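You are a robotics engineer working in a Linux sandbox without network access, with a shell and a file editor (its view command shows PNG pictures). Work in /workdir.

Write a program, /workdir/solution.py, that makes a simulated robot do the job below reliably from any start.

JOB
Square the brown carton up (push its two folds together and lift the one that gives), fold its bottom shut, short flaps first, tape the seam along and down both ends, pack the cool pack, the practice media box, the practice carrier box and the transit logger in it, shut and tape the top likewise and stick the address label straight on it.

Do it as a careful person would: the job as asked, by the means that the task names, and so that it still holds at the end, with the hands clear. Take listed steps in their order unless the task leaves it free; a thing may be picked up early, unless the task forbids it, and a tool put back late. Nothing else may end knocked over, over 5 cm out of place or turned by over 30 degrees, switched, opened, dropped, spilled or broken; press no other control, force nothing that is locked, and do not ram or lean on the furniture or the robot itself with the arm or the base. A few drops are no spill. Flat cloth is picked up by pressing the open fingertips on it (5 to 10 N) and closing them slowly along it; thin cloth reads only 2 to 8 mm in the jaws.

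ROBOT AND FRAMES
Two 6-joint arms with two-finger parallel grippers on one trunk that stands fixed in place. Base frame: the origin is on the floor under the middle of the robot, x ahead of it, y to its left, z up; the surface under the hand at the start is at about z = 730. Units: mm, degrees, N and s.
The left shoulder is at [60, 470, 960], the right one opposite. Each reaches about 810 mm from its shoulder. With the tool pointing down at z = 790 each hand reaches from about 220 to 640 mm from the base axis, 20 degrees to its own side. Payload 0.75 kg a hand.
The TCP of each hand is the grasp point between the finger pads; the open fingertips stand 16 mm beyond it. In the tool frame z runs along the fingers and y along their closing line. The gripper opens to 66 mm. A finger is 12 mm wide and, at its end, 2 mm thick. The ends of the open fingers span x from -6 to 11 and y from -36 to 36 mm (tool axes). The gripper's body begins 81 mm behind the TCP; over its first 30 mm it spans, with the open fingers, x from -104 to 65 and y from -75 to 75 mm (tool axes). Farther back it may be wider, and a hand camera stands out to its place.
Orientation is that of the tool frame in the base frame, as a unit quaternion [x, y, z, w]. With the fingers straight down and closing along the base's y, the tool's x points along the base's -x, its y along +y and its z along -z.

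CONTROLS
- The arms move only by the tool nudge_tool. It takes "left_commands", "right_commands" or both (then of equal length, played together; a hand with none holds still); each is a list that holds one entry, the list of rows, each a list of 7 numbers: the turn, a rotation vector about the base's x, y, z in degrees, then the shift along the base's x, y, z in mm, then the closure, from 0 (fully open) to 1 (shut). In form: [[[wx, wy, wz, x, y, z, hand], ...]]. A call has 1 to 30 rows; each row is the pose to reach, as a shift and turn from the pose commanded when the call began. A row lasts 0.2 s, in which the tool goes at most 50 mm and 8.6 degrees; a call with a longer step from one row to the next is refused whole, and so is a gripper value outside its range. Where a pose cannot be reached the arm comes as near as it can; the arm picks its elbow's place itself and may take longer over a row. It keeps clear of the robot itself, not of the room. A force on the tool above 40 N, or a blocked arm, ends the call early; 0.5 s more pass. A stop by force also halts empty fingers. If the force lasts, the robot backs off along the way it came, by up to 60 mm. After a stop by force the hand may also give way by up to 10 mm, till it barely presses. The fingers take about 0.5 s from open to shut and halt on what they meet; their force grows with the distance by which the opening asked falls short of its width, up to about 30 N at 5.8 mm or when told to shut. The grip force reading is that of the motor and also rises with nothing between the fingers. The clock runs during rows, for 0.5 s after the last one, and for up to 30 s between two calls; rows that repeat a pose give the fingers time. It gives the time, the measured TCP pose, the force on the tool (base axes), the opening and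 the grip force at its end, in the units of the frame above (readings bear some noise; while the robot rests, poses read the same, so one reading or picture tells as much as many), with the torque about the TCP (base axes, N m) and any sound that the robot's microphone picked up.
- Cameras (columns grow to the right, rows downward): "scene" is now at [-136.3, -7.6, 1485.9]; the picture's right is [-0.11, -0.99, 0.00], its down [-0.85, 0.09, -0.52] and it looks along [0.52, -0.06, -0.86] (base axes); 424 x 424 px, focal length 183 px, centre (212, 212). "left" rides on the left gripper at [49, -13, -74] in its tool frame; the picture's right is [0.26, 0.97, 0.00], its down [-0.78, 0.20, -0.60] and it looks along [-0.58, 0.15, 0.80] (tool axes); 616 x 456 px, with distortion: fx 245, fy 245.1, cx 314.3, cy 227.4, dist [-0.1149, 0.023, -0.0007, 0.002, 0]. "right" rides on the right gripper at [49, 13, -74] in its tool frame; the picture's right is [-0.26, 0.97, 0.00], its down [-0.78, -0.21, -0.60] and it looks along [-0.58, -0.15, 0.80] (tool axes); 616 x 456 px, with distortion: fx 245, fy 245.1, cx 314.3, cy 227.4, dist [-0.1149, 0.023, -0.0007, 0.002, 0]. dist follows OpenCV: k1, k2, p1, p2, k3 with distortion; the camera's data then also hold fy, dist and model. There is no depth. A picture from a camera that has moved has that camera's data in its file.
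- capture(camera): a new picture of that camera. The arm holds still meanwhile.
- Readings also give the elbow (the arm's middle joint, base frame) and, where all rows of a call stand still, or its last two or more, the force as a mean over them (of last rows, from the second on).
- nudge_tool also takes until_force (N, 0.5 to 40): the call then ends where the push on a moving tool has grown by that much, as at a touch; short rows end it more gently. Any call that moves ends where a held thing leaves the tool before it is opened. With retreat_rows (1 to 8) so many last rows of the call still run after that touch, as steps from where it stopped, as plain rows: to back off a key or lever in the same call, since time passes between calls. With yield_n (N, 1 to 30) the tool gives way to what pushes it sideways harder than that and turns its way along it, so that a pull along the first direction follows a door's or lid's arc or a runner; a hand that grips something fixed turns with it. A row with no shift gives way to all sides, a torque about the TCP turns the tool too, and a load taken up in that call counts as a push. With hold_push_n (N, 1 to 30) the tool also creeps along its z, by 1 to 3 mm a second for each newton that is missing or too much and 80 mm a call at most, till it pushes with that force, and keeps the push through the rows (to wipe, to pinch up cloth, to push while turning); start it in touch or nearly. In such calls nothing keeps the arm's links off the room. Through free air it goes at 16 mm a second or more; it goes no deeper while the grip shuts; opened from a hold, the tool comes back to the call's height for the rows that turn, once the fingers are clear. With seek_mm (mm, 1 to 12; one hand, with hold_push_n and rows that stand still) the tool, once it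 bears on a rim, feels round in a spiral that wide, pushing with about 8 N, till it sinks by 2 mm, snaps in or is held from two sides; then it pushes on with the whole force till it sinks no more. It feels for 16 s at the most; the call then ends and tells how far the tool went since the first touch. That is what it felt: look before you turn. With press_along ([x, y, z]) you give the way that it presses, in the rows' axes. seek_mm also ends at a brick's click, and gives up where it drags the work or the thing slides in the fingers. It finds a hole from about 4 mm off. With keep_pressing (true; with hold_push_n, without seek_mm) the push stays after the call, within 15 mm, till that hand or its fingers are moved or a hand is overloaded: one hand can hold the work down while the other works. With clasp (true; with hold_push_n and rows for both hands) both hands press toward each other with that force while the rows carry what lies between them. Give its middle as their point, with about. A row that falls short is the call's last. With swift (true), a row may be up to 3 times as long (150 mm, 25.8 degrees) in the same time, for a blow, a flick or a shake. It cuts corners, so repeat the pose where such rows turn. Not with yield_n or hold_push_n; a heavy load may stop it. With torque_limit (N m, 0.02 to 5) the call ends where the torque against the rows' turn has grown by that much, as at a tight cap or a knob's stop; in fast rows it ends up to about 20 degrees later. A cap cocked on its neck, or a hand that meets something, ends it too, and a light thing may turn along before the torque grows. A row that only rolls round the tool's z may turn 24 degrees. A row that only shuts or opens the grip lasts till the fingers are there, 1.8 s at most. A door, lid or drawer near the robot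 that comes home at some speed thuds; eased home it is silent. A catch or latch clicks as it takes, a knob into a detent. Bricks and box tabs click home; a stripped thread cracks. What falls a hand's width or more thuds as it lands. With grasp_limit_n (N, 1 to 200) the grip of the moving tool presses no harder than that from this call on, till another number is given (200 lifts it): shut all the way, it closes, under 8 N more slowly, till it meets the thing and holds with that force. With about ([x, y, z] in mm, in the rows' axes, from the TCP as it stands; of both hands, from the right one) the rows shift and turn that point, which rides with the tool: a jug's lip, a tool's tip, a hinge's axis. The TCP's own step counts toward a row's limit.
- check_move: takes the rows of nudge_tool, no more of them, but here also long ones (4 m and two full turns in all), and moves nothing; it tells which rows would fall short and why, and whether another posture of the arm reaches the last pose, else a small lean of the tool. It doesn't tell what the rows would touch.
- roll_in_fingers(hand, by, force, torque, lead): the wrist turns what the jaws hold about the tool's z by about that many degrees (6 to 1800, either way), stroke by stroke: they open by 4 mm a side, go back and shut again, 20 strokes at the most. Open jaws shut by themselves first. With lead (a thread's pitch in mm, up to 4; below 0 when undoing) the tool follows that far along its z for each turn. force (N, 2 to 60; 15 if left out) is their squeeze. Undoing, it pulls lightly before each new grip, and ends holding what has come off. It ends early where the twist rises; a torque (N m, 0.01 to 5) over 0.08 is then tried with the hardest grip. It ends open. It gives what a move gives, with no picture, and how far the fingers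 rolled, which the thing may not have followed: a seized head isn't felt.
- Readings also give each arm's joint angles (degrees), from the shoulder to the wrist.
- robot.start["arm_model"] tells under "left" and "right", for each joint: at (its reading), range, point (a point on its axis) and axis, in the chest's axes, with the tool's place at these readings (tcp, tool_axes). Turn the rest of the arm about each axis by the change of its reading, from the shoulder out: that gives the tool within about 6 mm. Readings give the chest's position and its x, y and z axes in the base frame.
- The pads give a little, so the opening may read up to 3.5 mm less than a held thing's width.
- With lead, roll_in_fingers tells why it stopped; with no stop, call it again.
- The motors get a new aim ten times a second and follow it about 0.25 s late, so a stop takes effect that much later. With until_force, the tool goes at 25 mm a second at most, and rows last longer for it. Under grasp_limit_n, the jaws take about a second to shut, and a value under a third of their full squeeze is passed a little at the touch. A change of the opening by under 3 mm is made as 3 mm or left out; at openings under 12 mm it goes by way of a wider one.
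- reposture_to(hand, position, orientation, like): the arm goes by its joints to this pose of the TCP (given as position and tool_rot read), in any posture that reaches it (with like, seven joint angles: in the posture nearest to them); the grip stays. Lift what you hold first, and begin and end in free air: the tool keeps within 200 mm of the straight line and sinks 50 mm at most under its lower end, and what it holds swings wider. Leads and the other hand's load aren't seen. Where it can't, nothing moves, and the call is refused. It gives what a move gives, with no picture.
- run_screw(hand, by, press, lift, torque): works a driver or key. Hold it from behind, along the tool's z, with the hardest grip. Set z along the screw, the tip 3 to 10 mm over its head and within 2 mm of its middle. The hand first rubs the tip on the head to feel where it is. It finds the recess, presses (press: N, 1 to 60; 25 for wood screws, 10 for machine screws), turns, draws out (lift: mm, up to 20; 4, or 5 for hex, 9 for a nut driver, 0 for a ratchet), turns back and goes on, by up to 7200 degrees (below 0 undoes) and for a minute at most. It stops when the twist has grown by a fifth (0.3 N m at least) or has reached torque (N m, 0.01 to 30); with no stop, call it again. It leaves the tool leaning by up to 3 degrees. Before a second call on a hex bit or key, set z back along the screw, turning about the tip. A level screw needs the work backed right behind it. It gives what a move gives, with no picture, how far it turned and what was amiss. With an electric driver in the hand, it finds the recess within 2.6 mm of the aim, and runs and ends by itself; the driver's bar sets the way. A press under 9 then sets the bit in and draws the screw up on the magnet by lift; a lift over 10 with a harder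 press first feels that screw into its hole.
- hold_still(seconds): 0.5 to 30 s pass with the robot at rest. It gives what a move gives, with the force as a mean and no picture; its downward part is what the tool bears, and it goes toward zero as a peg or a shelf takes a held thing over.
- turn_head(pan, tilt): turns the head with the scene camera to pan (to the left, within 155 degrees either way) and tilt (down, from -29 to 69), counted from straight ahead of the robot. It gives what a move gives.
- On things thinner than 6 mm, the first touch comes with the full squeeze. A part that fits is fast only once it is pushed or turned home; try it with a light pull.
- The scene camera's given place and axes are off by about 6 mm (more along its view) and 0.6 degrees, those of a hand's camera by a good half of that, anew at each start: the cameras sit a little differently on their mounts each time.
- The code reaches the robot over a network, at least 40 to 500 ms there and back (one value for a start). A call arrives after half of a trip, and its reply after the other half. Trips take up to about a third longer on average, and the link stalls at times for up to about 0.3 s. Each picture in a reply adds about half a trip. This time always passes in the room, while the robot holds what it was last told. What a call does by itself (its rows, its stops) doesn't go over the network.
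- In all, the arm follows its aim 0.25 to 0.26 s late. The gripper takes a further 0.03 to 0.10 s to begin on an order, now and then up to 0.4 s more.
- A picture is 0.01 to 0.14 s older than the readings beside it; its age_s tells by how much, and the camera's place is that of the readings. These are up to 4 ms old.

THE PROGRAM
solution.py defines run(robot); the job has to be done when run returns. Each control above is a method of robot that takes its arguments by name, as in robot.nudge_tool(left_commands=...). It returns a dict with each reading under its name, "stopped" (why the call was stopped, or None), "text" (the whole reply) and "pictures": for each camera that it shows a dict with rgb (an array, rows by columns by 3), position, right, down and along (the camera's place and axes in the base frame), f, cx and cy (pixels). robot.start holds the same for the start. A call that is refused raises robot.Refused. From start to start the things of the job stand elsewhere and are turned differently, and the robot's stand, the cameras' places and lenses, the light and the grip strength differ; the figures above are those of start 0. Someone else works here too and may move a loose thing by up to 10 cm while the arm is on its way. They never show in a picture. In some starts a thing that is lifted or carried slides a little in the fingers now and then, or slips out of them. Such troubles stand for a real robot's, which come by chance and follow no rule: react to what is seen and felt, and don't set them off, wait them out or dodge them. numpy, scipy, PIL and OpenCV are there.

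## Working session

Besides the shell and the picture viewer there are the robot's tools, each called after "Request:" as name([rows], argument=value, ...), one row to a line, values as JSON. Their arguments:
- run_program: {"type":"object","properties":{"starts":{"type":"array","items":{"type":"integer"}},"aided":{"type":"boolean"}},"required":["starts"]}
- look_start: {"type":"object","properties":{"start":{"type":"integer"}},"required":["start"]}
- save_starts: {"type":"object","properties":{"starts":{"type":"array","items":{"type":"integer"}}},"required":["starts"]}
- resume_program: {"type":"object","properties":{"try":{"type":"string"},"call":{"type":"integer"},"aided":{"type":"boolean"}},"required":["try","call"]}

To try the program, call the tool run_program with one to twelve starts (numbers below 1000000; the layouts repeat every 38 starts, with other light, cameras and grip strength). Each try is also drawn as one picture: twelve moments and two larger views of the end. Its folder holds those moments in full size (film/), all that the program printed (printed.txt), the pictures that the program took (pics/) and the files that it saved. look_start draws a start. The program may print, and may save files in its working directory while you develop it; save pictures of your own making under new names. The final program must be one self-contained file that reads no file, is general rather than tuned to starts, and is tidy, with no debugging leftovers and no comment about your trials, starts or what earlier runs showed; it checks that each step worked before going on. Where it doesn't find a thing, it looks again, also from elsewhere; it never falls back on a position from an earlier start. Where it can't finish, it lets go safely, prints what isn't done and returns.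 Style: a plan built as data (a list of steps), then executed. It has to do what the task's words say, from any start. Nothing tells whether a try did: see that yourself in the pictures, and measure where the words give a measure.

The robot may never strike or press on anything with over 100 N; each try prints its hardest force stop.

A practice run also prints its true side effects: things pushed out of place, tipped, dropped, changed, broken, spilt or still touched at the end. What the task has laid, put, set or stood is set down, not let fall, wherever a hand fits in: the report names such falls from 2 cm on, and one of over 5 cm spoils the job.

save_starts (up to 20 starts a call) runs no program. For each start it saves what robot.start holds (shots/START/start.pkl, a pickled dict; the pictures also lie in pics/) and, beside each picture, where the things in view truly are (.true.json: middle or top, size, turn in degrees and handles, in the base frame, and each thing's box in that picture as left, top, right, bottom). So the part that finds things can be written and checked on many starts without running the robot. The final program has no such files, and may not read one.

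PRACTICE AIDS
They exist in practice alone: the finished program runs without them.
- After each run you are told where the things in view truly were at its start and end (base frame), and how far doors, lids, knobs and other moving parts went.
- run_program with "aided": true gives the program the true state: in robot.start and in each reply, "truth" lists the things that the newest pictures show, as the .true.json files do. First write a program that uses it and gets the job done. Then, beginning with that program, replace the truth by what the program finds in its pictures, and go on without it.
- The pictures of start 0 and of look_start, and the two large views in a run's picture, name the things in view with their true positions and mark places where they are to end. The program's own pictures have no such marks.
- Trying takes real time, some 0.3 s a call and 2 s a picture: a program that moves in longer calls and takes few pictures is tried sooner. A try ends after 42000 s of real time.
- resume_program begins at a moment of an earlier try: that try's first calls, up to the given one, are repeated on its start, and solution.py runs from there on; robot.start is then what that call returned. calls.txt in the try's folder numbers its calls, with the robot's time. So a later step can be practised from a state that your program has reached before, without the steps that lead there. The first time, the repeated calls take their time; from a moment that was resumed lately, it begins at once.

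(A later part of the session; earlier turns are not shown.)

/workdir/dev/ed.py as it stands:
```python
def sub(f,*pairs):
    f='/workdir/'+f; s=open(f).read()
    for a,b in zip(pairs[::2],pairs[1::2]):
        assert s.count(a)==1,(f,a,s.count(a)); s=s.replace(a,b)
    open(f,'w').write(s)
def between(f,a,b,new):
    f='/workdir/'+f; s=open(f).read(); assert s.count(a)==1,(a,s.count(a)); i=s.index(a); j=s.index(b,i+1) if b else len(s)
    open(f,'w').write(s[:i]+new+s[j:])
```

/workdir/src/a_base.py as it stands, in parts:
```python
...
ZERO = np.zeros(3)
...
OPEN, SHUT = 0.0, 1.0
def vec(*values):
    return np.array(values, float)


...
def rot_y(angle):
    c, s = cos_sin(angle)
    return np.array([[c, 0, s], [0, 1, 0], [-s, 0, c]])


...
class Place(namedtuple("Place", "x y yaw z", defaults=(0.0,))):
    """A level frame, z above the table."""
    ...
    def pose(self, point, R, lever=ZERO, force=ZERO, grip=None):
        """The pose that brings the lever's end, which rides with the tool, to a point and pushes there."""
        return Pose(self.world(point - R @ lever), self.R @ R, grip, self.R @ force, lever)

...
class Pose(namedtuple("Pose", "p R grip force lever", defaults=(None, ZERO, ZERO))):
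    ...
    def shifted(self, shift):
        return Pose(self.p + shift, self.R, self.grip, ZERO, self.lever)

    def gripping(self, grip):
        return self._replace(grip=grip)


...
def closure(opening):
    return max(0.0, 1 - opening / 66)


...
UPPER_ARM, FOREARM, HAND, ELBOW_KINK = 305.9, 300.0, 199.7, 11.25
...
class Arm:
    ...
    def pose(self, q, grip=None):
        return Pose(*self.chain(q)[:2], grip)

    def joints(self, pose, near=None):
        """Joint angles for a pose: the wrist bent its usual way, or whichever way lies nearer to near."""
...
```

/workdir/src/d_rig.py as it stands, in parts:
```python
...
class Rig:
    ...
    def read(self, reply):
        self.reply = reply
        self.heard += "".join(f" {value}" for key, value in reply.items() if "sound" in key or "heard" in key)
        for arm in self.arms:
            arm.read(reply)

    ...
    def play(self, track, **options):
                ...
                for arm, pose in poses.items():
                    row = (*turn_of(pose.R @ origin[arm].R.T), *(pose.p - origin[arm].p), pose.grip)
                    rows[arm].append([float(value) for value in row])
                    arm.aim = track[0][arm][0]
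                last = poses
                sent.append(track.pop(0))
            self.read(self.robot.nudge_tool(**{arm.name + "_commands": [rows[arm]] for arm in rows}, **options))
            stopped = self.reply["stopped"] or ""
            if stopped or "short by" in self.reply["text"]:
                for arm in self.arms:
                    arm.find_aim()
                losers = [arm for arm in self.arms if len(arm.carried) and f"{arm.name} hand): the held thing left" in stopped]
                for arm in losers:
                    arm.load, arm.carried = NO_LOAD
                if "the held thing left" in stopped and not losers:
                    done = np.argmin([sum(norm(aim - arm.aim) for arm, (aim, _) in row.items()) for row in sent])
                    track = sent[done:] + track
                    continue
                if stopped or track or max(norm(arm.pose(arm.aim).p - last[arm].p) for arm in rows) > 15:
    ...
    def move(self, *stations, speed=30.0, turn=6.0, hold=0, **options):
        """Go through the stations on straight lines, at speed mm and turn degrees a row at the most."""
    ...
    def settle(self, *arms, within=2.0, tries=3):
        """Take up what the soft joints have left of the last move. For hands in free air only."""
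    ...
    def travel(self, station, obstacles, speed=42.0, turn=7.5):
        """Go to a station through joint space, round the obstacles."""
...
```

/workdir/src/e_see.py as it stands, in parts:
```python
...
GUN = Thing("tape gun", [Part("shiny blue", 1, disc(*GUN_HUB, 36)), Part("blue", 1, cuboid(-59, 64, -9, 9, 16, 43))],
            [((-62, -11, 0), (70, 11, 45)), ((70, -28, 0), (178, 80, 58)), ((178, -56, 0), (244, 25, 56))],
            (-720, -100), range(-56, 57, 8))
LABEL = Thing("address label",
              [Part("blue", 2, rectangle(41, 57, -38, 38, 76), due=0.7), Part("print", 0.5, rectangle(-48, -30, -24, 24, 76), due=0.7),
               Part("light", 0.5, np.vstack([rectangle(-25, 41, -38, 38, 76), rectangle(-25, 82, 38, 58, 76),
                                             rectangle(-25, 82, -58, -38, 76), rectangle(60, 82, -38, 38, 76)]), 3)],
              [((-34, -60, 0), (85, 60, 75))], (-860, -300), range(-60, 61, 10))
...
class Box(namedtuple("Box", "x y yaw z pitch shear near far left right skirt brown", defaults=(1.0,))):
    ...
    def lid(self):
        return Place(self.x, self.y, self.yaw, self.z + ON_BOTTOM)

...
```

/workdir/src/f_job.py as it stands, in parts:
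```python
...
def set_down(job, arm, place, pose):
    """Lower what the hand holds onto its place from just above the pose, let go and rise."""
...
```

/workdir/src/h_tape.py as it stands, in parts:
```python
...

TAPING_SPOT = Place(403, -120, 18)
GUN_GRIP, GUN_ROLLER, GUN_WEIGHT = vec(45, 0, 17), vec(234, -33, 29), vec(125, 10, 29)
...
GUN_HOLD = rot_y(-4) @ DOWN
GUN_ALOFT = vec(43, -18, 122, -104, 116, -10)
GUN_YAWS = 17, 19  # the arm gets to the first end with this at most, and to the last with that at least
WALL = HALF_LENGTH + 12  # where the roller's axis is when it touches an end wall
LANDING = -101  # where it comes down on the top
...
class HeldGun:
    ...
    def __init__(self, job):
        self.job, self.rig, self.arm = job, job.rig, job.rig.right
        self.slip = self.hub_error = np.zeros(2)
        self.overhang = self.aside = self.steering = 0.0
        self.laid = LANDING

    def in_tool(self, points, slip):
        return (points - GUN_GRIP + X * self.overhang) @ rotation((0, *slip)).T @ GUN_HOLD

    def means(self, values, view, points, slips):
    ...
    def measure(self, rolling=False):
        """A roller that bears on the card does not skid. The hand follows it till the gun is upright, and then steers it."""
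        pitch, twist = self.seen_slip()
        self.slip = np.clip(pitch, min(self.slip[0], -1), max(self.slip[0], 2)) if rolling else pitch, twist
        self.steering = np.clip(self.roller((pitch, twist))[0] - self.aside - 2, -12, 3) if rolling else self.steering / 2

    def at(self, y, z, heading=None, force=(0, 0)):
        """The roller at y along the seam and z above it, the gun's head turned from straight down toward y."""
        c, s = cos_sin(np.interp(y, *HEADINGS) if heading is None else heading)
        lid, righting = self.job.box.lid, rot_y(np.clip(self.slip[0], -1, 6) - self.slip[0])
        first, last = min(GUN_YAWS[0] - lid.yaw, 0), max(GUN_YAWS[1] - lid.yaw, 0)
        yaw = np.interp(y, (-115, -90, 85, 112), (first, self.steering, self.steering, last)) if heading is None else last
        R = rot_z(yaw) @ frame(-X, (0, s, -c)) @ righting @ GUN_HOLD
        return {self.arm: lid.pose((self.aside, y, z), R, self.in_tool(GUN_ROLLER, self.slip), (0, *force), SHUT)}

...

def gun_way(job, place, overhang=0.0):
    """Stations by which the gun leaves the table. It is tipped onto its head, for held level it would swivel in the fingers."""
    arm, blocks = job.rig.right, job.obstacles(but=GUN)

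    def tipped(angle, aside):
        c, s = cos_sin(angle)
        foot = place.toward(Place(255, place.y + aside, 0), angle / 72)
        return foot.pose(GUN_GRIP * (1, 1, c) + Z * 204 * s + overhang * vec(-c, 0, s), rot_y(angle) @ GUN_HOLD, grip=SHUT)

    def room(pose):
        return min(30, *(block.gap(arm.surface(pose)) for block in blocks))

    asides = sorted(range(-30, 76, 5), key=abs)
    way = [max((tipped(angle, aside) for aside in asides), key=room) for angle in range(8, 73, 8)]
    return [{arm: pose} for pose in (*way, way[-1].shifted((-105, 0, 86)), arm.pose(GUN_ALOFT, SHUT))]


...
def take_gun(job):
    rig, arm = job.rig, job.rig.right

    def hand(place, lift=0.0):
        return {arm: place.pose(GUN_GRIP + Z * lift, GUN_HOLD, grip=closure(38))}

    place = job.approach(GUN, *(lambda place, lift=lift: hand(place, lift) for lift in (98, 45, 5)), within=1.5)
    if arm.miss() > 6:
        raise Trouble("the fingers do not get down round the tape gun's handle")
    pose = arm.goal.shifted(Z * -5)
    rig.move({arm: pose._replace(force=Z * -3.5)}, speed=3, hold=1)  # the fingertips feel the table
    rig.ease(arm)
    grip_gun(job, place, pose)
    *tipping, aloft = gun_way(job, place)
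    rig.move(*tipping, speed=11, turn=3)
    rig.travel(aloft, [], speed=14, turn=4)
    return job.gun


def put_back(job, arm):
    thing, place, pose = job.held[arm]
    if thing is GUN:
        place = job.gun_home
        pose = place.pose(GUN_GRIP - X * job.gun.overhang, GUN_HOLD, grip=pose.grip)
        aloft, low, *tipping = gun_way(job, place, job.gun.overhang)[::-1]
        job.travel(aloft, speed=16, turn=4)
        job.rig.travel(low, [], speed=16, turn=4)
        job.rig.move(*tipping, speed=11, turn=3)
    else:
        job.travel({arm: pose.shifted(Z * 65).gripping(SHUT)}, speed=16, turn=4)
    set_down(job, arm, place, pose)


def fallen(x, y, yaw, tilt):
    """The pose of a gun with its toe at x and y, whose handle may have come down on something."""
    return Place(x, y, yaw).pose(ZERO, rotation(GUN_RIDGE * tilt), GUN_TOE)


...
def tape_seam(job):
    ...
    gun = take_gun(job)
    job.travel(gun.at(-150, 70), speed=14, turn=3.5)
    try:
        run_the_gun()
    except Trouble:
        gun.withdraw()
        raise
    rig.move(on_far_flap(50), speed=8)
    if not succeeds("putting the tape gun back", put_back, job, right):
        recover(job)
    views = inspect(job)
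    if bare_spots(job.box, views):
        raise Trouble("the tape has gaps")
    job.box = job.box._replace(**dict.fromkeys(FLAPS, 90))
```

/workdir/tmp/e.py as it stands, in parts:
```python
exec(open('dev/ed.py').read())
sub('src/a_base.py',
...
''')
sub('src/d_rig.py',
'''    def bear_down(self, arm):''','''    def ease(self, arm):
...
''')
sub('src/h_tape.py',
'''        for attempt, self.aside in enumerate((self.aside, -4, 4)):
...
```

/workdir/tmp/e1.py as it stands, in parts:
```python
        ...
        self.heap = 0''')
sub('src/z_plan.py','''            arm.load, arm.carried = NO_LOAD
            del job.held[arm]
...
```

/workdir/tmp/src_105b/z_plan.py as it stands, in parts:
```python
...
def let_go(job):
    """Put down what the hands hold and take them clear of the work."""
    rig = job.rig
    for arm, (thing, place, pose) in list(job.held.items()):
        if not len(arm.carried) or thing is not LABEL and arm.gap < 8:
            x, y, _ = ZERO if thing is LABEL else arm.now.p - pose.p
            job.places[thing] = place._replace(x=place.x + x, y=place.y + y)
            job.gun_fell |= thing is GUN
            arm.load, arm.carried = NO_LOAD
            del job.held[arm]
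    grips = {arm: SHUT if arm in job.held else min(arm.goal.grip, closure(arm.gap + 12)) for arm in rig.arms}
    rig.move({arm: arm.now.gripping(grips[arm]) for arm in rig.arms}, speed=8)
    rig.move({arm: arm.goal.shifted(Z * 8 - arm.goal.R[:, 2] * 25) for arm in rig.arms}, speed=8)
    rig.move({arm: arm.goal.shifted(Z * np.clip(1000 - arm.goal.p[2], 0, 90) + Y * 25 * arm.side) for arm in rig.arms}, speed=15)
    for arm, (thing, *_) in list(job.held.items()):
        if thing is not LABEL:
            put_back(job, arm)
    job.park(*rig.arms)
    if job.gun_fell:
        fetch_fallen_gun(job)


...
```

```bash
cd /workdir && python3 - <<'E'
exec(open('dev/ed.py').read())
sub('src/h_tape.py','Place(403, -120, 18)','Place(398, -120, 19.5)',
'''GUN_YAWS = 17, 19  # the arm gets to the first end with this at most, and to the last with that at least
''','''FIRST_YAW = 17  # the most with which the wrist gets the gun to the first end
LAST_BEND = 42  # a straighter elbow at the last end makes the joints' friction read as a great force
''',
'''        self.overhang = self.aside = self.steering = 0.0
        self.laid = LANDING
''','''        self.overhang = self.aside = self.steering = 0.0
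        self.laid = LANDING
        for self.skew in range(7):
            if self.arm.joints(self.at(WALL + 6, -14, -62)[self.arm])[2] > ELBOW_KINK + LAST_BEND:
                break
''',
'''        first, last = min(GUN_YAWS[0] - lid.yaw, 0), max(GUN_YAWS[1] - lid.yaw, 0)
        yaw = np.interp(y, (-115, -90, 85, 112), (first, self.steering, self.steering, last)) if heading is None else last
''','''        yaws = min(FIRST_YAW - lid.yaw, 0), self.steering, self.steering, self.skew
        yaw = np.interp(y, (-115, -90, 85, 112), yaws) if heading is None else self.skew
''')
sub('src/d_rig.py','''            if stopped or "short by" in self.reply["text"]:
''','''            if stopped or "short by" in self.reply["text"]:
                self.read(self.robot.hold_still(seconds=0.5))
''')
E
sed -n 526,545p runs/107_start56/log.txt | cut -c1-200; grep -n "frame\|find addr" runs/107_start56/log.txt | cut -c1-150;  grep -n "put_back" runs/107_start56/log.txt | cut -c1-200; ls runs/107_start56/film; grep -E "^(729|730|731) " runs/107_start56/calls.txt
```

```text
715 963 m down_the_end:1692 l[61 91 5]e[1 -1 3]g0F[-6 6 28] r[25 267 116]e[2 -3 -6]g21F[0 20 -9]b[1 7 -1 -4 1 -5] rip roller[-3 118 -7] R[-3 126 -17]w[1 -6] T[408 -121 18 52] p-90 r-0 s-0 bt90 ft90 lt
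  gun [-0.2 -4.7] [-3 -15 1] T[2 -2 15 1 -6]
718 966 m down_the_end:1700 l[61 91 5]e[1 -1 3]g0F[-6 6 27] r[28 252 80]e[6 -8 -2]g22b[1 7 -1 -4 1 -5] rip, snap, rip roller[-1 110 -50] R[2 127 -68]w[2 -10] T[408 -122 18 52] p-90 r-0 s-0 bt90 ft90 l
  gun [ 1.3 -8.1] [-6 -26 -4] T[2 -2 15 2 -10]
721 973 m cut:1714 l[61 90 5]e[1 -2 3]g0F[-6 6 26] r[26 189 132]e[2 -1 1]g22b[1 7 -1 -4 1 -5]  roller[1 117 -48] R[4 140 -57]w[2 -10] T[408 -121 18 52] p-90 r-0 s-0 bt90 ft90 lt90 held[335 75 -65 274 
724 983 m cut:1715 l[61 91 5]e[1 -1 3]g0F[-7 7 27] r[27 -198 246]e[4 1 0]g19b[1 7 -1 -4 1 -5] snap roller[-1 -146 60] R[10 -150 54]w[4 -1] T[408 -122 18 52] p-90 r-0 s-0 bt90 ft90 lt90 held[465 -311 5
726 985 m tape_seam:1884 l[61 91 48]e[1 -1 -4]g0 r[27 -197 246]e[3 2 0]g19b[1 7 -1 -4 1 -5]  roller[-2 -146 60] 
727 992 t put_back:1770 l[61 91 48]e[1 -1 -4]g0 r[-201 -325 427]e[0 -1 1]g19  roller[-9 -309 407] 
729 1000 t put_back:1771 l[61 91 48]e[1 -1 -4]g0 r[-287 -148 177]e[1 -1 0]g19  roller[-222 -217 6] 
  STOP 730 stopped in row 28 (right hand): the arm was blocked; the commanded pose is now the measured one
731 1007 m let_go:2077 l[47 88 52]e[-14 -3 4]g12 r[-148 -177 38]e[-5 1 -1]g24  roller[-36 -308 -51] 
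732 1009 m let_go:2078 l[59 108 59]e[-17 0 -6]g12 r[-136 -184 66]e[-6 -1 -1]g19  roller[-22 -312 -26] 
733 1011 m let_go:2079 l[69 131 149]e[-16 -1 -6]g12 r[-143 -206 151]e[-5 1 -3]g18  roller[-28 -333 59] 
735 1018 t put_back:1770 l[68 131 149]e[-16 -1 -6]g12 r[-209 -325 425]e[-8 -1 -1]g18  roller[-17 -317 401] 
737 1026 t put_back:1771 l[68 131 149]e[-16 -1 -6]g12 r[-286 -147 176]e[2 1 0]g18  roller[-220 -216 6] 
739 1035 m put_back:1772 l[68 131 149]e[-16 -1 -6]g12 r[-83 -198 -72]e[5 2 2]g18  roller[71 -315 -68] 
740 1036 m set_down:1091 l[68 131 149]e[-16 -1 -6]g12 r[-70 -200 -87]e[4 2 1]g18  roller[81 -318 -58] 
742 1038 s set_down:1092 l[68 131 149]e[-16 -1 -6]g12 r[-75 -202 -88]e[0 1 0]g18  roller[78 -317 -62] 
743 1039 m set_down:1094 l[69 131 149]e[-16 -1 -6]g12 r[-75 -202 -102]e[0 0 1]g18  roller[77 -319 -75] 
744 1040 m set_down:1097 l[69 131 149]e[-16 -1 -6]g12 r[-76 -203 -102]e[-1 -1 0]g39  
9:frame -0.5432271180902281 [-2.6 -0.6  0. ] flat carton[439 72 -9][-1 0] tape gun[355 -331 -6][2 0] dress label[403 -488 -8][-1 -1] cool pack[415 395
556:  find address label [455 -496 -28] T[456 -494 -28 76 0]
559:  find address label [455 -495 -28] T[456 -494 -28 76 0]
225:317 432 t put_back:1770 l[50 91 46]e[-10 -1 -6]g0 r[-184 -344 344]e[14 -13 -8]g19  roller[5 -318 320] 
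226:319 440 t put_back:1771 l[50 91 46]e[-10 -1 -6]g0 r[-277 -164 101]e[10 -7 0]g19  roller[-204 -232 -64] 
227:321 449 m put_back:1772 l[50 91 46]e[-10 -1 -6]g0 r[-74 -209 -145]e[10 -2 2]g18  roller[83 -317 -139] 
533:727 992 t put_back:1770 l[61 91 48]e[1 -1 -4]g0 r[-201 -325 427]e[0 -1 1]g19  roller[-9 -309 407] 
534:729 1000 t put_back:1771 l[61 91 48]e[1 -1 -4]g0 r[-287 -148 177]e[1 -1 0]g19  roller[-222 -217 6] 
539:735 1018 t put_back:1770 l[68 131 149]e[-16 -1 -6]g12 r[-209 -325 425]e[-8 -1 -1]g18  roller[-17 -317 401] 
540:737 1026 t put_back:1771 l[68 131 149]e[-16 -1 -6]g12 r[-286 -147 176]e[2 1 0]g18  roller[-220 -216 6] 
541:739 1035 m put_back:1772 l[68 131 149]e[-16 -1 -6]g12 r[-83 -198 -72]e[5 2 2]g18  roller[71 -315 -68] 
00_0s.png
01_348s.png
02_594s.png
03_726s.png
04_791s.png
05_887s.png
06_931s.png
07_960s.png
08_973s.png
09_1054s.png
10_1086s.png
11_1147s.png
729 1000.0 s nudge_tool
730 1006.1 s nudge_tool
731 1007.4 s nudge_tool
```

```bash
cd /workdir && python3 - <<'E'
exec(open('dev/ed.py').read())
sub('src/h_tape.py','''def gun_way(job, place, overhang=0.0):
    """Stations by which the gun leaves the table. It is tipped onto its head, for held level it would swivel in the fingers."""
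''','''def gun_way(job, place, allowance=ZERO):
    """Stations by which the gun leaves the table. It is tipped onto its head, for held level it would swivel in the fingers."""
''',
'''Z * 204 * s + overhang * vec(-c, 0, s), rot_y(angle) @ GUN_HOLD, grip=SHUT)''','''Z * 204 * s, rot_y(angle) @ GUN_HOLD, allowance, grip=SHUT)''',
'''(*way, way[-1].shifted((-105, 0, 86)), arm.pose(GUN_ALOFT, SHUT))]''','''(*way, way[-1].shifted((-105, 0, 86)))]''',
'''    *tipping, aloft = gun_way(job, place)
    rig.move(*tipping, speed=11, turn=3)
    rig.travel(aloft, [], speed=14, turn=4)
''','''    rig.move(*gun_way(job, place), speed=11, turn=3)
    rig.travel({arm: arm.pose(GUN_ALOFT, SHUT)}, [], speed=14, turn=4)
''')
between('src/h_tape.py','def put_back(job, arm):','def fallen(x','''def put_gun_back(job):
    """On the way down the gun's head is kept off the table, on which it would jam."""
    rig, arm, gun, home = job.rig, job.rig.right, job.gun, job.gun_home
    job.travel({arm: arm.pose(GUN_ALOFT, SHUT)}, speed=16, turn=4)
    with contextlib.suppress(Trouble):
        gun.measure()
    head = gun.in_tool(GUN_ROLLER + X * 16, (np.clip(gun.slip[0], 0, 10), 0))
    low, *tipping = gun_way(job, home, head - (GUN_ROLLER - GUN_GRIP) @ GUN_HOLD)[::-1]
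    rig.travel(low, [], speed=16, turn=4)
    rig.settle(arm, within=5, tries=2)
    rig.move(*tipping, speed=11, turn=3)
    set_down(job, arm, home, home.pose(GUN_GRIP - X * gun.overhang, GUN_HOLD, grip=closure(38)))


''')
sub('src/h_tape.py','put_back, job, right)','put_gun_back, job)')
sub('src/z_plan.py','''    for arm, (thing, *_) in list(job.held.items()):
        if thing is not LABEL:
            put_back(job, arm)
''','''    for arm, (thing, place, pose) in list(job.held.items()):
        if thing is GUN:
            put_gun_back(job)
        elif thing is not LABEL:
            job.travel({arm: pose.shifted(Z * 65).gripping(SHUT)}, speed=16, turn=4)
            set_down(job, arm, place, pose)
''')
E
grep -n "put_back" src/*.py dev/*.py; cat src/g_carton.py | sed -n 1,190p
```

```text
dev/dry.py:25:                note('margin',min(a.margin(q),a.margin(aim)),3); note('step',-abs(q-a.q).max(),-16); note('q5',q[4],10); len(a.carried)>20 and st.function in('take_gun','put_back','tape_seam') and a.surface(a.now)[:,2].min()>760 and note('level',100*a.now.R[2,2],-42); note('elbow',q[2],52)
dev/x_twist.py:20:    put_back(job,a)


# ---------------------------------------------------------------- opening the flat carton

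def sliding_way(job):
    """Places through which the flat carton gets to its spot without brushing the tape gun."""
    start = job.places[FLAT]
    gun = job.places[GUN].world(np.vstack([disc(124, 27, 5, 53)[0], skin((-62, 0, 5), (70, 11, 5))]))
    way = [start]
    for share in np.linspace(0, 1, 7)[1:]:
        place = start.toward(job.flat_spot, share)
        while FLAT.blocks(place)[0].gap(gun) < 8:
            place = place._replace(y=place.y + 3)
        way.append(place)
    return way


def slide_flat(job):
    rig = job.rig

    def hands(place, start, z, press=0.0, drag=0.0):
        station = {}
        for arm, along in zip(rig.arms, (78, -130)):
            spot = (np.clip(0.5 * (390 - start.world((0, along, 0))[0]), -35, 50), along, z)
            x, y, _ = max((end.world(spot) - arm.shoulder for end in (start, job.flat_spot)), key=norm)
            R = rot_z(bearing(y, x) - start.yaw / 2) @ rot_y(-np.clip((np.hypot(x, y) - 535) / 3.5, 6, 28)) @ DOWN
            onward = unit(job.flat_spot.world(spot) - start.world(spot)) @ place.R
            station[arm] = place.tip(spot, R, onward * drag - Z * press)
        return station

    for _ in range(4):
        clear_room(job)
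        start = job.approach(FLAT, lambda place: hands(place, place, 85))
        if start.distance(job.flat_spot) < 16:
            return
        way = sliding_way(job)
        rig.move(hands(start, start, 28), speed=20)
        rig.move(hands(start, start, 10, 4), speed=6)
        rig.move(*(hands(place, start, 10, 4, 3) for place in way), speed=9, turn=2.5)
        rig.move(hands(way[-1], start, 85), speed=15)
        job.places[FLAT] = way[-1]
        job.find(FLAT, *rig.arms)
    raise Trouble("the flat carton does not follow the fingers")


def buckle(job):
    """Push the folds together and lift the right one. Gives the carton's place and where the folds' fingers stood."""
    rig, (left, right) = job.rig, job.rig.arms

    def hands(flat, left_tip, right_tip, left_force=ZERO, right_force=ZERO):
        return {left: flat.tip(left_tip, sideways(left, 22), left_force), right: flat.tip(right_tip, sideways(right, 0), right_force)}

    def tips():
        return [flat.local(arm.now.tip) * (0, 1, 1) for arm in rig.arms]

    flat = job.approach(FLAT, *(lambda flat, z=z: hands(flat, (0, 126, z), (0, -280, z)) for z in (85, 22)))
    if flat.distance(job.flat_spot) > 25:
        raise Trouble("the flat carton is off its spot")
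    rig.move(hands(flat, (0, 126, 0), (0, -280, -3), (0, 0, -5)), speed=5)
    pin, heel = tips()
    if max(pin[2], heel[2]) > 7:
        raise Trouble("a finger came down on the carton")
    rig.move(hands(flat, pin, heel + Z * 4, (0, 0, -8)))
    heel[1] = pin[1] - 388

    def squeeze(push, lift=0, press=0):
        return hands(flat, pin, heel + (0, lift ** 2 / 500, lift), (0, -0.7 * push, -10), (0, push, -press))

    rig.move(squeeze(3, 4), squeeze(4, press=5), squeeze(8, press=4), speed=3.5)
    heel = tips()[1]
    push = min(16 + 1.5 * job.attempt, 21)
    rig.move(squeeze(8, 18), speed=3)
    span = np.subtract(*tips())[1]
    rig.move(squeeze(push, 18), speed=4, hold=3)
    rig.move(squeeze(push, 45), squeeze(14, 68), speed=3.5)
    if span - np.subtract(*tips())[1] < 12.5:
        rig.move(squeeze(3, 4), hands(flat, pin + (0, 5, 15), heel + (0, -12, 15)), speed=8)
        raise Trouble("neither fold gave")
    return flat, pin, heel


def open_up(job):
    """Raise the fold that has given till the carton stays open."""
    rig, (left, right) = job.rig, job.rig.arms

    def fold(angle, push=0.0, off=ZERO):
        c, s = cos_sin(angle)
        return {right: flat.tip(heel + (0, 150 * (1 - c), 150 * s - angle / 10) + off, sideways(right, 0), Y * push)}

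    if not job.box:
        slide_flat(job)
        flat, pin, heel = buckle(job)
        del job.places[FLAT]
        job.box = Box(*flat.world((0, pin[1] - 195, 0))[:2], flat.yaw, 0, -90, -64, 0, 0, 0, 0, ON_FLAPS).resting()
        rig.move({left: flat.tip(pin, sideways(left, 28), (0, -1, -5)), **fold(38, 2)}, speed=8)
        rig.move(*(fold(angle, 1) for angle in (45, 56, 67, 80, 67, 56, 45)), speed=12)
        rig.move({left: flat.tip(pin + (0, 15, 40), sideways(left, 28)), **fold(45, off=(0, -45, 15))}, speed=12)
    job.box, agreement = job.box.fitted(rig.look("scene", *rig.arms), shear=8)
    if job.box.shear < -74 or agreement < 0.85:
        job.box, job.places[FLAT] = None, job.flat_spot
        raise Trouble("the carton has stayed flat")


def square_up(job):
    """Bend the lying carton as far past square as it goes, for it springs back.

    The right hand pushes its upper corner against the left hand at its lower one. Before that has to make way,
    the right hand bears down, so that the table holds the carton.
    """
    rig, (left, right) = job.rig, job.rig.arms

    def base(box):
        return Place(*box.middle.world(-Y * HALF_WIDTH * cos_sin(box.shear)[1])[:2], box.yaw)

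    def pin(box, off=ZERO, press=0.0):
        return {left: base(box).tip(vec(0, 127, 4) + off, sideways(left, 37), -press * vec(0, 0.2, 1))}

    def corner(box, angle, off=ZERO, force=ZERO):
        c, s = cos_sin(angle)
        return {right: base(box).tip(vec(0, -105 - 146 * c, 150 * s - 12) + off, rot_x(21) @ DOWN, force, finger=-1)}

    def squat(box):
        return max(box.shear + 85, 29.5)

    def hands(out, up):
        return lambda box: {**pin(box, (0, out / 3, up + 20)), **corner(box, squat(box), (0, -out, up))}

    if job.attempt and abs(job.see_box(shear=8).shear) < 20:
        return
    if abs(base(job.box).y - job.flat_spot.y) > 110:
        raise Trouble("the carton has slid too near the other things")
    box = job.approach(None, hands(40, 50), hands(21, 0), shear=8)
    rig.move(pin(box, press=3.5), speed=5)
    rig.move(*(corner(box, angle, force=Y) for angle in np.linspace(squat(box), 89, 6)), speed=9)
    off = ZERO
    for _ in range(7):
        span = base(box).local(left.now.tip)[1] - base(box).local(right.now.tip)[1]
        lack = vec(0, span - 196, 26 - (right.now.p[2] - right.goal.p[2]))
        if lack.max() < 4:
            break
        off = off + np.clip(lack, 0, 10) * (0, 0.8, -1)
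        rig.move(corner(box, 89, off, Y), speed=4)
    height = right.now.p[2]
    rig.move(*(pin(box, way) for way in ((0, 12, 8), (0, 70, 80), (0, 180, 200))), speed=20)
    if right.now.p[2] < height - 8:
        rig.move(corner(box, 75, (0, -10, 20)), corner(box, 90, (0, -80, 60)), speed=12)
        job.box = box._replace(**Place(*base(box).world(Y * 30)[:2], box.yaw)._asdict(), shear=-55).resting()
        raise Trouble("the carton slid out from under the finger")
    rig.move(*(corner(box, angle, off + Z * max(0.7 * (angle - 115), 0), Y) for angle in np.linspace(96, 137, 7)), speed=8)
    rig.move(corner(box, 125, Z * 26), corner(box, 95, (0, -15, 44)), corner(box, 90, (0, -80, 60)), speed=12)
    job.box = box._replace(**Place(*base(box).world(Y * -15)[:2], box.yaw)._asdict(), shear=-12).resting()
    if abs(job.see_box(shear=6).shear) > 25:
        raise Trouble("the carton sprang back out of square")


# ---------------------------------------------------------------- carrying the carton between the hands

def clasp(arm, middle, turn, tilt, gap=0.0, force=0.0, spot=ZERO, roll=0.0, spin=0.0, grip=OPEN):
    """Fingertips against an end wall of the carton, which is turned by turn about its middle."""
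    R = turn @ rot_y(roll) @ sideways(arm, 90 - tilt) @ rot_z(spin)
    inward = -arm.side * turn[:, 1]
    edge = np.clip(29 * R[:, 0] @ inward, -5, 5)
    return middle.pose(turn @ spot - inward * (HALF_LENGTH + gap), R, vec(edge, 0, FINGER), inward * force, grip)


def raised(place, by):
    return place._replace(z=place.z + by)


def stand_up(job):
    """Turn the lying carton so that its bottom flaps point up."""
    rig, (left, right) = job.rig, job.rig.arms

    def hands(middle, angle, gap=0.0, force=7.0):
        shared = dict(middle=middle, turn=rot_y(angle), gap=gap, force=0 if gap else force, spot=Z * 26)
        return {left: clasp(left, tilt=16, roll=-45, **shared),
                right: clasp(right, tilt=16 * (1 - angle / 45), roll=45, spin=180, **shared)}

    start = job.approach(None, lambda box: hands(raised(box.middle, 80), 0, 60), lambda box: hands(box.middle, 0, 25), shear=4).middle
    end = job.folding_spot._replace(z=ON_FLAPS)
    rig.move(hands(start, 0), speed=6)
    rig.move(hands(raised(start, 30), 0), speed=10)
    rig.move(*(hands(raised(end, 50), angle) for angle in range(0, 91, 15)), hands(raised(end, 12), 90), speed=14, turn=5)
    rig.move(hands(raised(end, -3), 90), speed=4)
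    rig.move(hands(end, 90, 25), hands(raised(end, 120), 90, 90), speed=15)
    job.box = job.box._replace(**end._asdict(), pitch=0)
    job.see_box(shear=4)


def slide_box(job, spot, within):
```

```bash
cd /workdir && sed -n 62,150p runs/107_start78/log.txt | grep -v "let_go" | cut -c1-150
```

```text
92 117 m slide_flat:1207 l[-26 81 12]e[1 3 2]F[-7 13 17] r[-36 -131 14]e[-1 -1 4]F[-7 -6 25]  
93 121 m slide_flat:1208 l[-59 153 12]e[4 0 2] r[-117 -51 15]e[6 -4 5]  
94 123 m slide_flat:1209 l[-60 155 84]e[3 3 -1] r[-123 -47 84]e[0 0 -1]  
  find flat carton [391 -44 0] T[394 -46 -1 2 0]
98 126 t slide_flat:1202 l[0 79 85]e[0 1 0] r[-1 -130 85]e[0 0 0]  
  find flat carton [390 -45 0] T[394 -46 -1 2 0]
102 131 t buckle:1225 l[0 126 83]e[0 0 -2] r[-1 -280 86]e[-1 0 1]  
  find flat carton [390 -46 0] T[394 -46 -1 2 0]
106 133 m buckle:1225 l[0 127 21]e[0 1 -1] r[1 -281 23]e[1 -1 1]  
  find flat carton [392 -43 -1] T[394 -46 -1 2 0]
111 135 s buckle:1225 l[-4 125 21]e[0 1 -1] r[2 -284 22]e[-2 -2 0]  
112 137 m buckle:1228 l[-3 127 1]e[-3 1 1]F[-12 13 20] r[0 -281 1]e[0 -1 4]  
113 138 m buckle:1232 l[-3 128 1]e[-3 1 0] r[-2 -281 7]e[-2 -1 2]  
114 141 m buckle:1238 l[-1 127 1]e[-1 0 0] r[-1 -261 3]e[-1 0 2]  
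115 143 m buckle:1241 l[-1 127 1]e[-1 0 0] r[0 -260 22]e[0 0 1]  
116 145 m buckle:1243 l[1 128 1]e[1 1 0] r[3 -258 22]e[3 2 1]  
117 149 m buckle:1244 l[2 128 1]e[2 1 0] r[2 -251 74]e[2 0 3]  
118 152 m buckle:1246 l[-2 134 14]e[-2 2 -2] r[1 -273 19]e[1 0 1]  
!! neither fold gave
123 165 t slide_flat:1202 l[-1 76 86]e[0 -2 1] r[-2 -127 85]e[-3 3 0]  
  find flat carton [393 -33 -1] T[397 -34 -1 2 0]
127 171 t buckle:1225 l[-1 125 83]e[-1 -1 -2] r[-1 -282 85]e[-1 -2 0]  
  find flat carton [395 -33 -1] T[397 -34 -1 2 0]
131 172 m buckle:1225 l[-1 127 20]e[-1 1 -2] r[0 -281 21]e[0 -1 -1]  
  find flat carton [396 -31 -1] T[397 -34 -1 2 0]
136 175 s buckle:1225 l[-2 123 23]e[1 0 1] r[1 -282 21]e[-1 0 -1]  
137 176 m buckle:1228 l[0 127 1]e[0 1 1] r[0 -281 1]e[0 -1 4]  
138 177 m buckle:1232 l[0 127 1]e[0 0 0] r[-1 -281 6]e[-1 0 1]  
139 180 m buckle:1238 l[1 127 1]e[1 0 0] r[1 -261 4]e[1 0 3]  
140 183 m buckle:1241 l[1 127 1]e[1 0 0] r[1 -260 24]e[1 0 2]  
141 184 m buckle:1243 l[4 129 2]e[4 2 1] r[5 -257 25]e[5 3 3]  
142 188 m buckle:1244 l[4 130 1]e[4 3 1] r[4 -250 77]e[4 2 5]  
143 191 m buckle:1246 l[-1 132 16]e[-1 0 0] r[0 -273 19]e[0 0 0]  
!! neither fold gave
148 204 t slide_flat:1202 l[-2 76 86]e[1 -2 1] r[-4 -129 85]e[-2 1 0]  
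  find flat carton [396 -17 -1] T[399 -21 -1 2 0]
152 206 m slide_flat:1206 l[-3 77 29]e[0 -1 1] r[-2 -127 26]e[0 3 -2]  
153 207 m slide_flat:1207 l[-5 80 9]e[-2 2 -1] r[-3 -128 14]e[-1 2 4]F[-4 -3 23]  
154 210 m slide_flat:1208 l[-13 47 10]e[-3 -3 0] r[-2 -153 15]e[1 5 5]  
155 211 m slide_flat:1209 l[-8 51 83]e[2 1 -2] r[-3 -158 85]e[1 0 0]  
  find flat carton [390 -48 1] T[393 -49 2 2 0]
159 213 t slide_flat:1202 l[3 79 87]e[2 1 2] r[1 -131 87]e[2 -1 2]  
  find flat carton [390 -49 2] T[393 -49 2 2 0]
163 219 t buckle:1225 l[1 126 84]e[1 0 -1] r[0 -281 85]e[0 -1 0]  
  find flat carton [392 -48 1] T[393 -49 2 2 0]
167 221 m buckle:1225 l[-1 127 20]e[-1 1 -2] r[1 -281 22]e[1 -1 0]  
  find flat carton [390 -46 1] T[393 -49 2 2 0]
172 223 s buckle:1225 l[2 123 23]e[0 -1 1] r[2 -283 22]e[1 -1 0]  
173 225 m buckle:1228 l[-1 125 1]e[-1 -1 1] r[0 -281 1]e[0 -1 4]  
174 226 m buckle:1232 l[-1 125 1]e[-1 0 0] r[-1 -282 5]e[-1 0 0]  
175 228 m buckle:1238 l[0 124 1]e[0 -1 0] r[-1 -263 1]e[-1 0 0]  
176 231 m buckle:1241 l[0 124 1]e[0 -1 0] r[-1 -263 17]e[-1 0 -2]  
177 233 m buckle:1243 l[5 125 2]e[5 0 1] r[3 -261 20]e[3 1 1]  
178 236 m buckle:1244 l[4 126 2]e[4 1 1] r[2 -243 74]e[2 10 4]  
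179 238 m open_up:1264 l[393 80 2]e[5 1 1] r[396 -284 89]e[2 -7 -1]  
180 242 m open_up:1265 l[393 81 2]e[4 2 1] r[398 -267 104]e[4 -1 2]  
181 244 m open_up:1266 l[388 91 40]e[0 -2 -1] r[395 -312 117]e[1 -2 -1]  
  box [395 -100 3 34] s-64 [0 0 0 0] 0.95 T[399 -106 2 33] p0 r0 s-67 
== 2 square it up call 185 clock 245 02:23:46
186 249 t square_up:1301 l[383 109 75]e[-1 -1 1] r[403 -271 122]e[0 -1 -2]  
  box [396 -102 2 35] s-64 [0 0 0 0] 0.97 T[399 -106 2 33] p0 r0 s-67 
190 251 m square_up:1301 l[390 100 25]e[1 -1 1] r[400 -253 72]e[0 1 -2]  
  box [392 -102 0 35] s-64 [0 0 0 0] 0.96 T[398 -104 2 32] p0 r0 s-68 
195 252 s square_up:1301 l[390 100 25]e[1 -1 1] r[402 -253 75]e[1 0 1]  
196 254 m square_up:1302 l[390 95 3]e[-2 -1 -1] r[402 -253 75]e[1 0 1]  
197 260 m square_up:1303 l[390 95 2]e[-2 -1 -2] r[391 -106 155]e[-1 1 5]  
198 261 m square_up:1311 l[390 95 2]e[-2 -1 -2] r[393 -101 145]e[2 3 5]  
199 262 m square_up:1311 l[390 95 2]e[-2 -1 -2] r[393 -99 137]e[2 4 7]  
200 263 m square_up:1311 l[390 95 2]e[-2 -1 -2] r[393 -100 127]e[1 4 7]  
201 264 m square_up:1311 l[390 95 2]e[-2 -1 -2] r[393 -99 116]e[1 4 6]  
202 265 m square_up:1311 l[390 95 2]e[-2 -1 -2] r[393 -100 107]e[2 4 7]  
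203 267 m square_up:1311 l[390 95 2]e[-2 -1 -2] r[393 -99 98]e[2 4 7]  
204 268 m square_up:1311 l[390 95 2]e[-2 -1 -2] r[393 -100 87]e[2 3 7]  
205 271 m square_up:1313 l[392 274 206]e[-1 -2 2] r[393 -100 87]e[2 3 7]  
206 276 m square_up:1318 l[391 274 206]e[-1 -2 2] r[392 9 57]e[1 3 9]  
207 281 m square_up:1319 l[391 274 206]e[-1 -2 2] r[394 -185 216]e[2 0 5]  
  box [389 -96 -2 37] s-62 [0 0 0 0] 0.96 T[398 -101 2 27] p-0 r0 s-72 
!! the carton sprang back out of square
```

```bash
cd /workdir; grep -h -B1 "^== 2" runs/10[3-7]_start*/log.txt | grep box | sed -E 's/.* s(-?[0-9]+) .* s(-?[0-9]+).*/\1\/\2/' | tr '\n' ' '; echo; grep -c "neither fold" runs/10[357]_start*/log.txt | grep -v ":0"; for f in $(ls runs/*/solution.py); do grep -q "29.5" $f && echo $f && break; done
```

```text
-65/-66 -55/-66 -64/-67 -62/-66 -58/-66 -64/-66 -53/-66 -60/-66 -60/-66 -61/-66 -65/-67 -59/-66 -57/-66 -52/-66 -63/-66 -52/-66 -58/-66 -64/-66 -62/-65 -64/-66 -52/-66 -53/-66 -64/-66 -58/-66 -57/-66 -57/-66 -54/-66 -54/-67 -64/-67 -64/-66 -63/-66 -66/-67 -58/-66 -57/-66 -56/-67 -62/-66 
runs/103_start16/log.txt:1
runs/103_start19/log.txt:1
runs/107_start78/log.txt:2
runs/107_start81/log.txt:1
runs/080_start3/solution.py
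```

```bash
cd /workdir && for f in runs/10[357]_start*/log.txt; do sed -n '/^== 2/,/^== 3/p' $f | awk '/square_up/{n=split($4,a,":"); if(a[2]!=last){printf " |"; last=a[2]}; match($0,/r\[[^]]*\]e\[[^]]*\]/); s=substr($0,RSTART,RLENGTH); gsub(/[][re]/," ",s); split(s,v," "); printf " %d/%d",v[3],v[6]}' | cut -d'|' -f3,5,6 | sed "s#^#$(echo $f | cut -d/ -f2) #"; done | cut -c1-100
```

```text
103_start1  73/-1 | 167/27 | 167/27 
103_start11  73/-1 | 167/27 | 168/27 
103_start13  74/0 | 166/26 | 165/25 
103_start14  74/0 | 148/8 146/16 145/25 | 145/25 
103_start16  74/0 | 147/6 145/15 144/24 | 144/23 
103_start17  75/1 | 169/26 | 169/26 
103_start18  74/0 | 167/26 | 167/26 
103_start19  75/1 | 145/5 144/14 142/22 142/26 | 141/26 
103_start3  73/-1 | 145/5 144/14 142/22 | 142/22 
103_start7  73/-1 | 149/9 144/14 142/22 142/26 | 142/26 
103_start8  74/0 | 167/27 | 167/27 
103_start9  74/-1 | 145/4 143/13 142/22 141/26 | 140/25 
105_start11  75/1 | 146/5 144/14 143/22 | 142/22 
105_start17  73/-1 | 147/7 145/15 144/24 | 144/24 
105_start39  75/1 | 165/25 | 166/25 
105_start41  74/0 | 146/6 145/15 143/23 | 143/23 
105_start45  73/-1 | 152/12 144/14 143/22 | 142/22 
105_start51  74/0 | 165/25 | 165/25 
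105_start52  75/1 | 168/26 | 168/26 
105_start53  75/1 | 166/26 | 166/26 
105_start56  71/-3 | 146/6 145/14 143/23 | 143/22 
105_start57  76/2 | 166/26 | 166/26 
105_start8  74/0 | 167/26 | 167/27 
105_start9  73/-1 | 145/5 143/13 142/22 142/26 | 142/26 
107_start17  73/-1 | 147/7 145/15 144/24 | 144/24 
107_start52  73/-1 | 146/6 145/15 144/24 | 143/23 
107_start56  73/-1 | 145/5 144/14 143/23 | 142/22 
107_start76  73/-1 | 167/27 | 167/27 
107_start78  75/1 | 145/5 137/7 127/7 116/6 107/7 98/7 87/7 | 87/7 
107_start8  74/0 | 167/26 | 167/27 
107_start80  74/0 | 147/7 146/16 145/24 | 144/24 
107_start81  75/1 | 165/25 | 165/25 
107_start82  74/0 | 168/27 | 168/27 
107_start86  74/0 | 168/27 | 168/27 
107_start88  74/0 | 166/26 | 166/26 
107_start92  74/-1 | 147/7 145/15 144/24 | 144/24 
```

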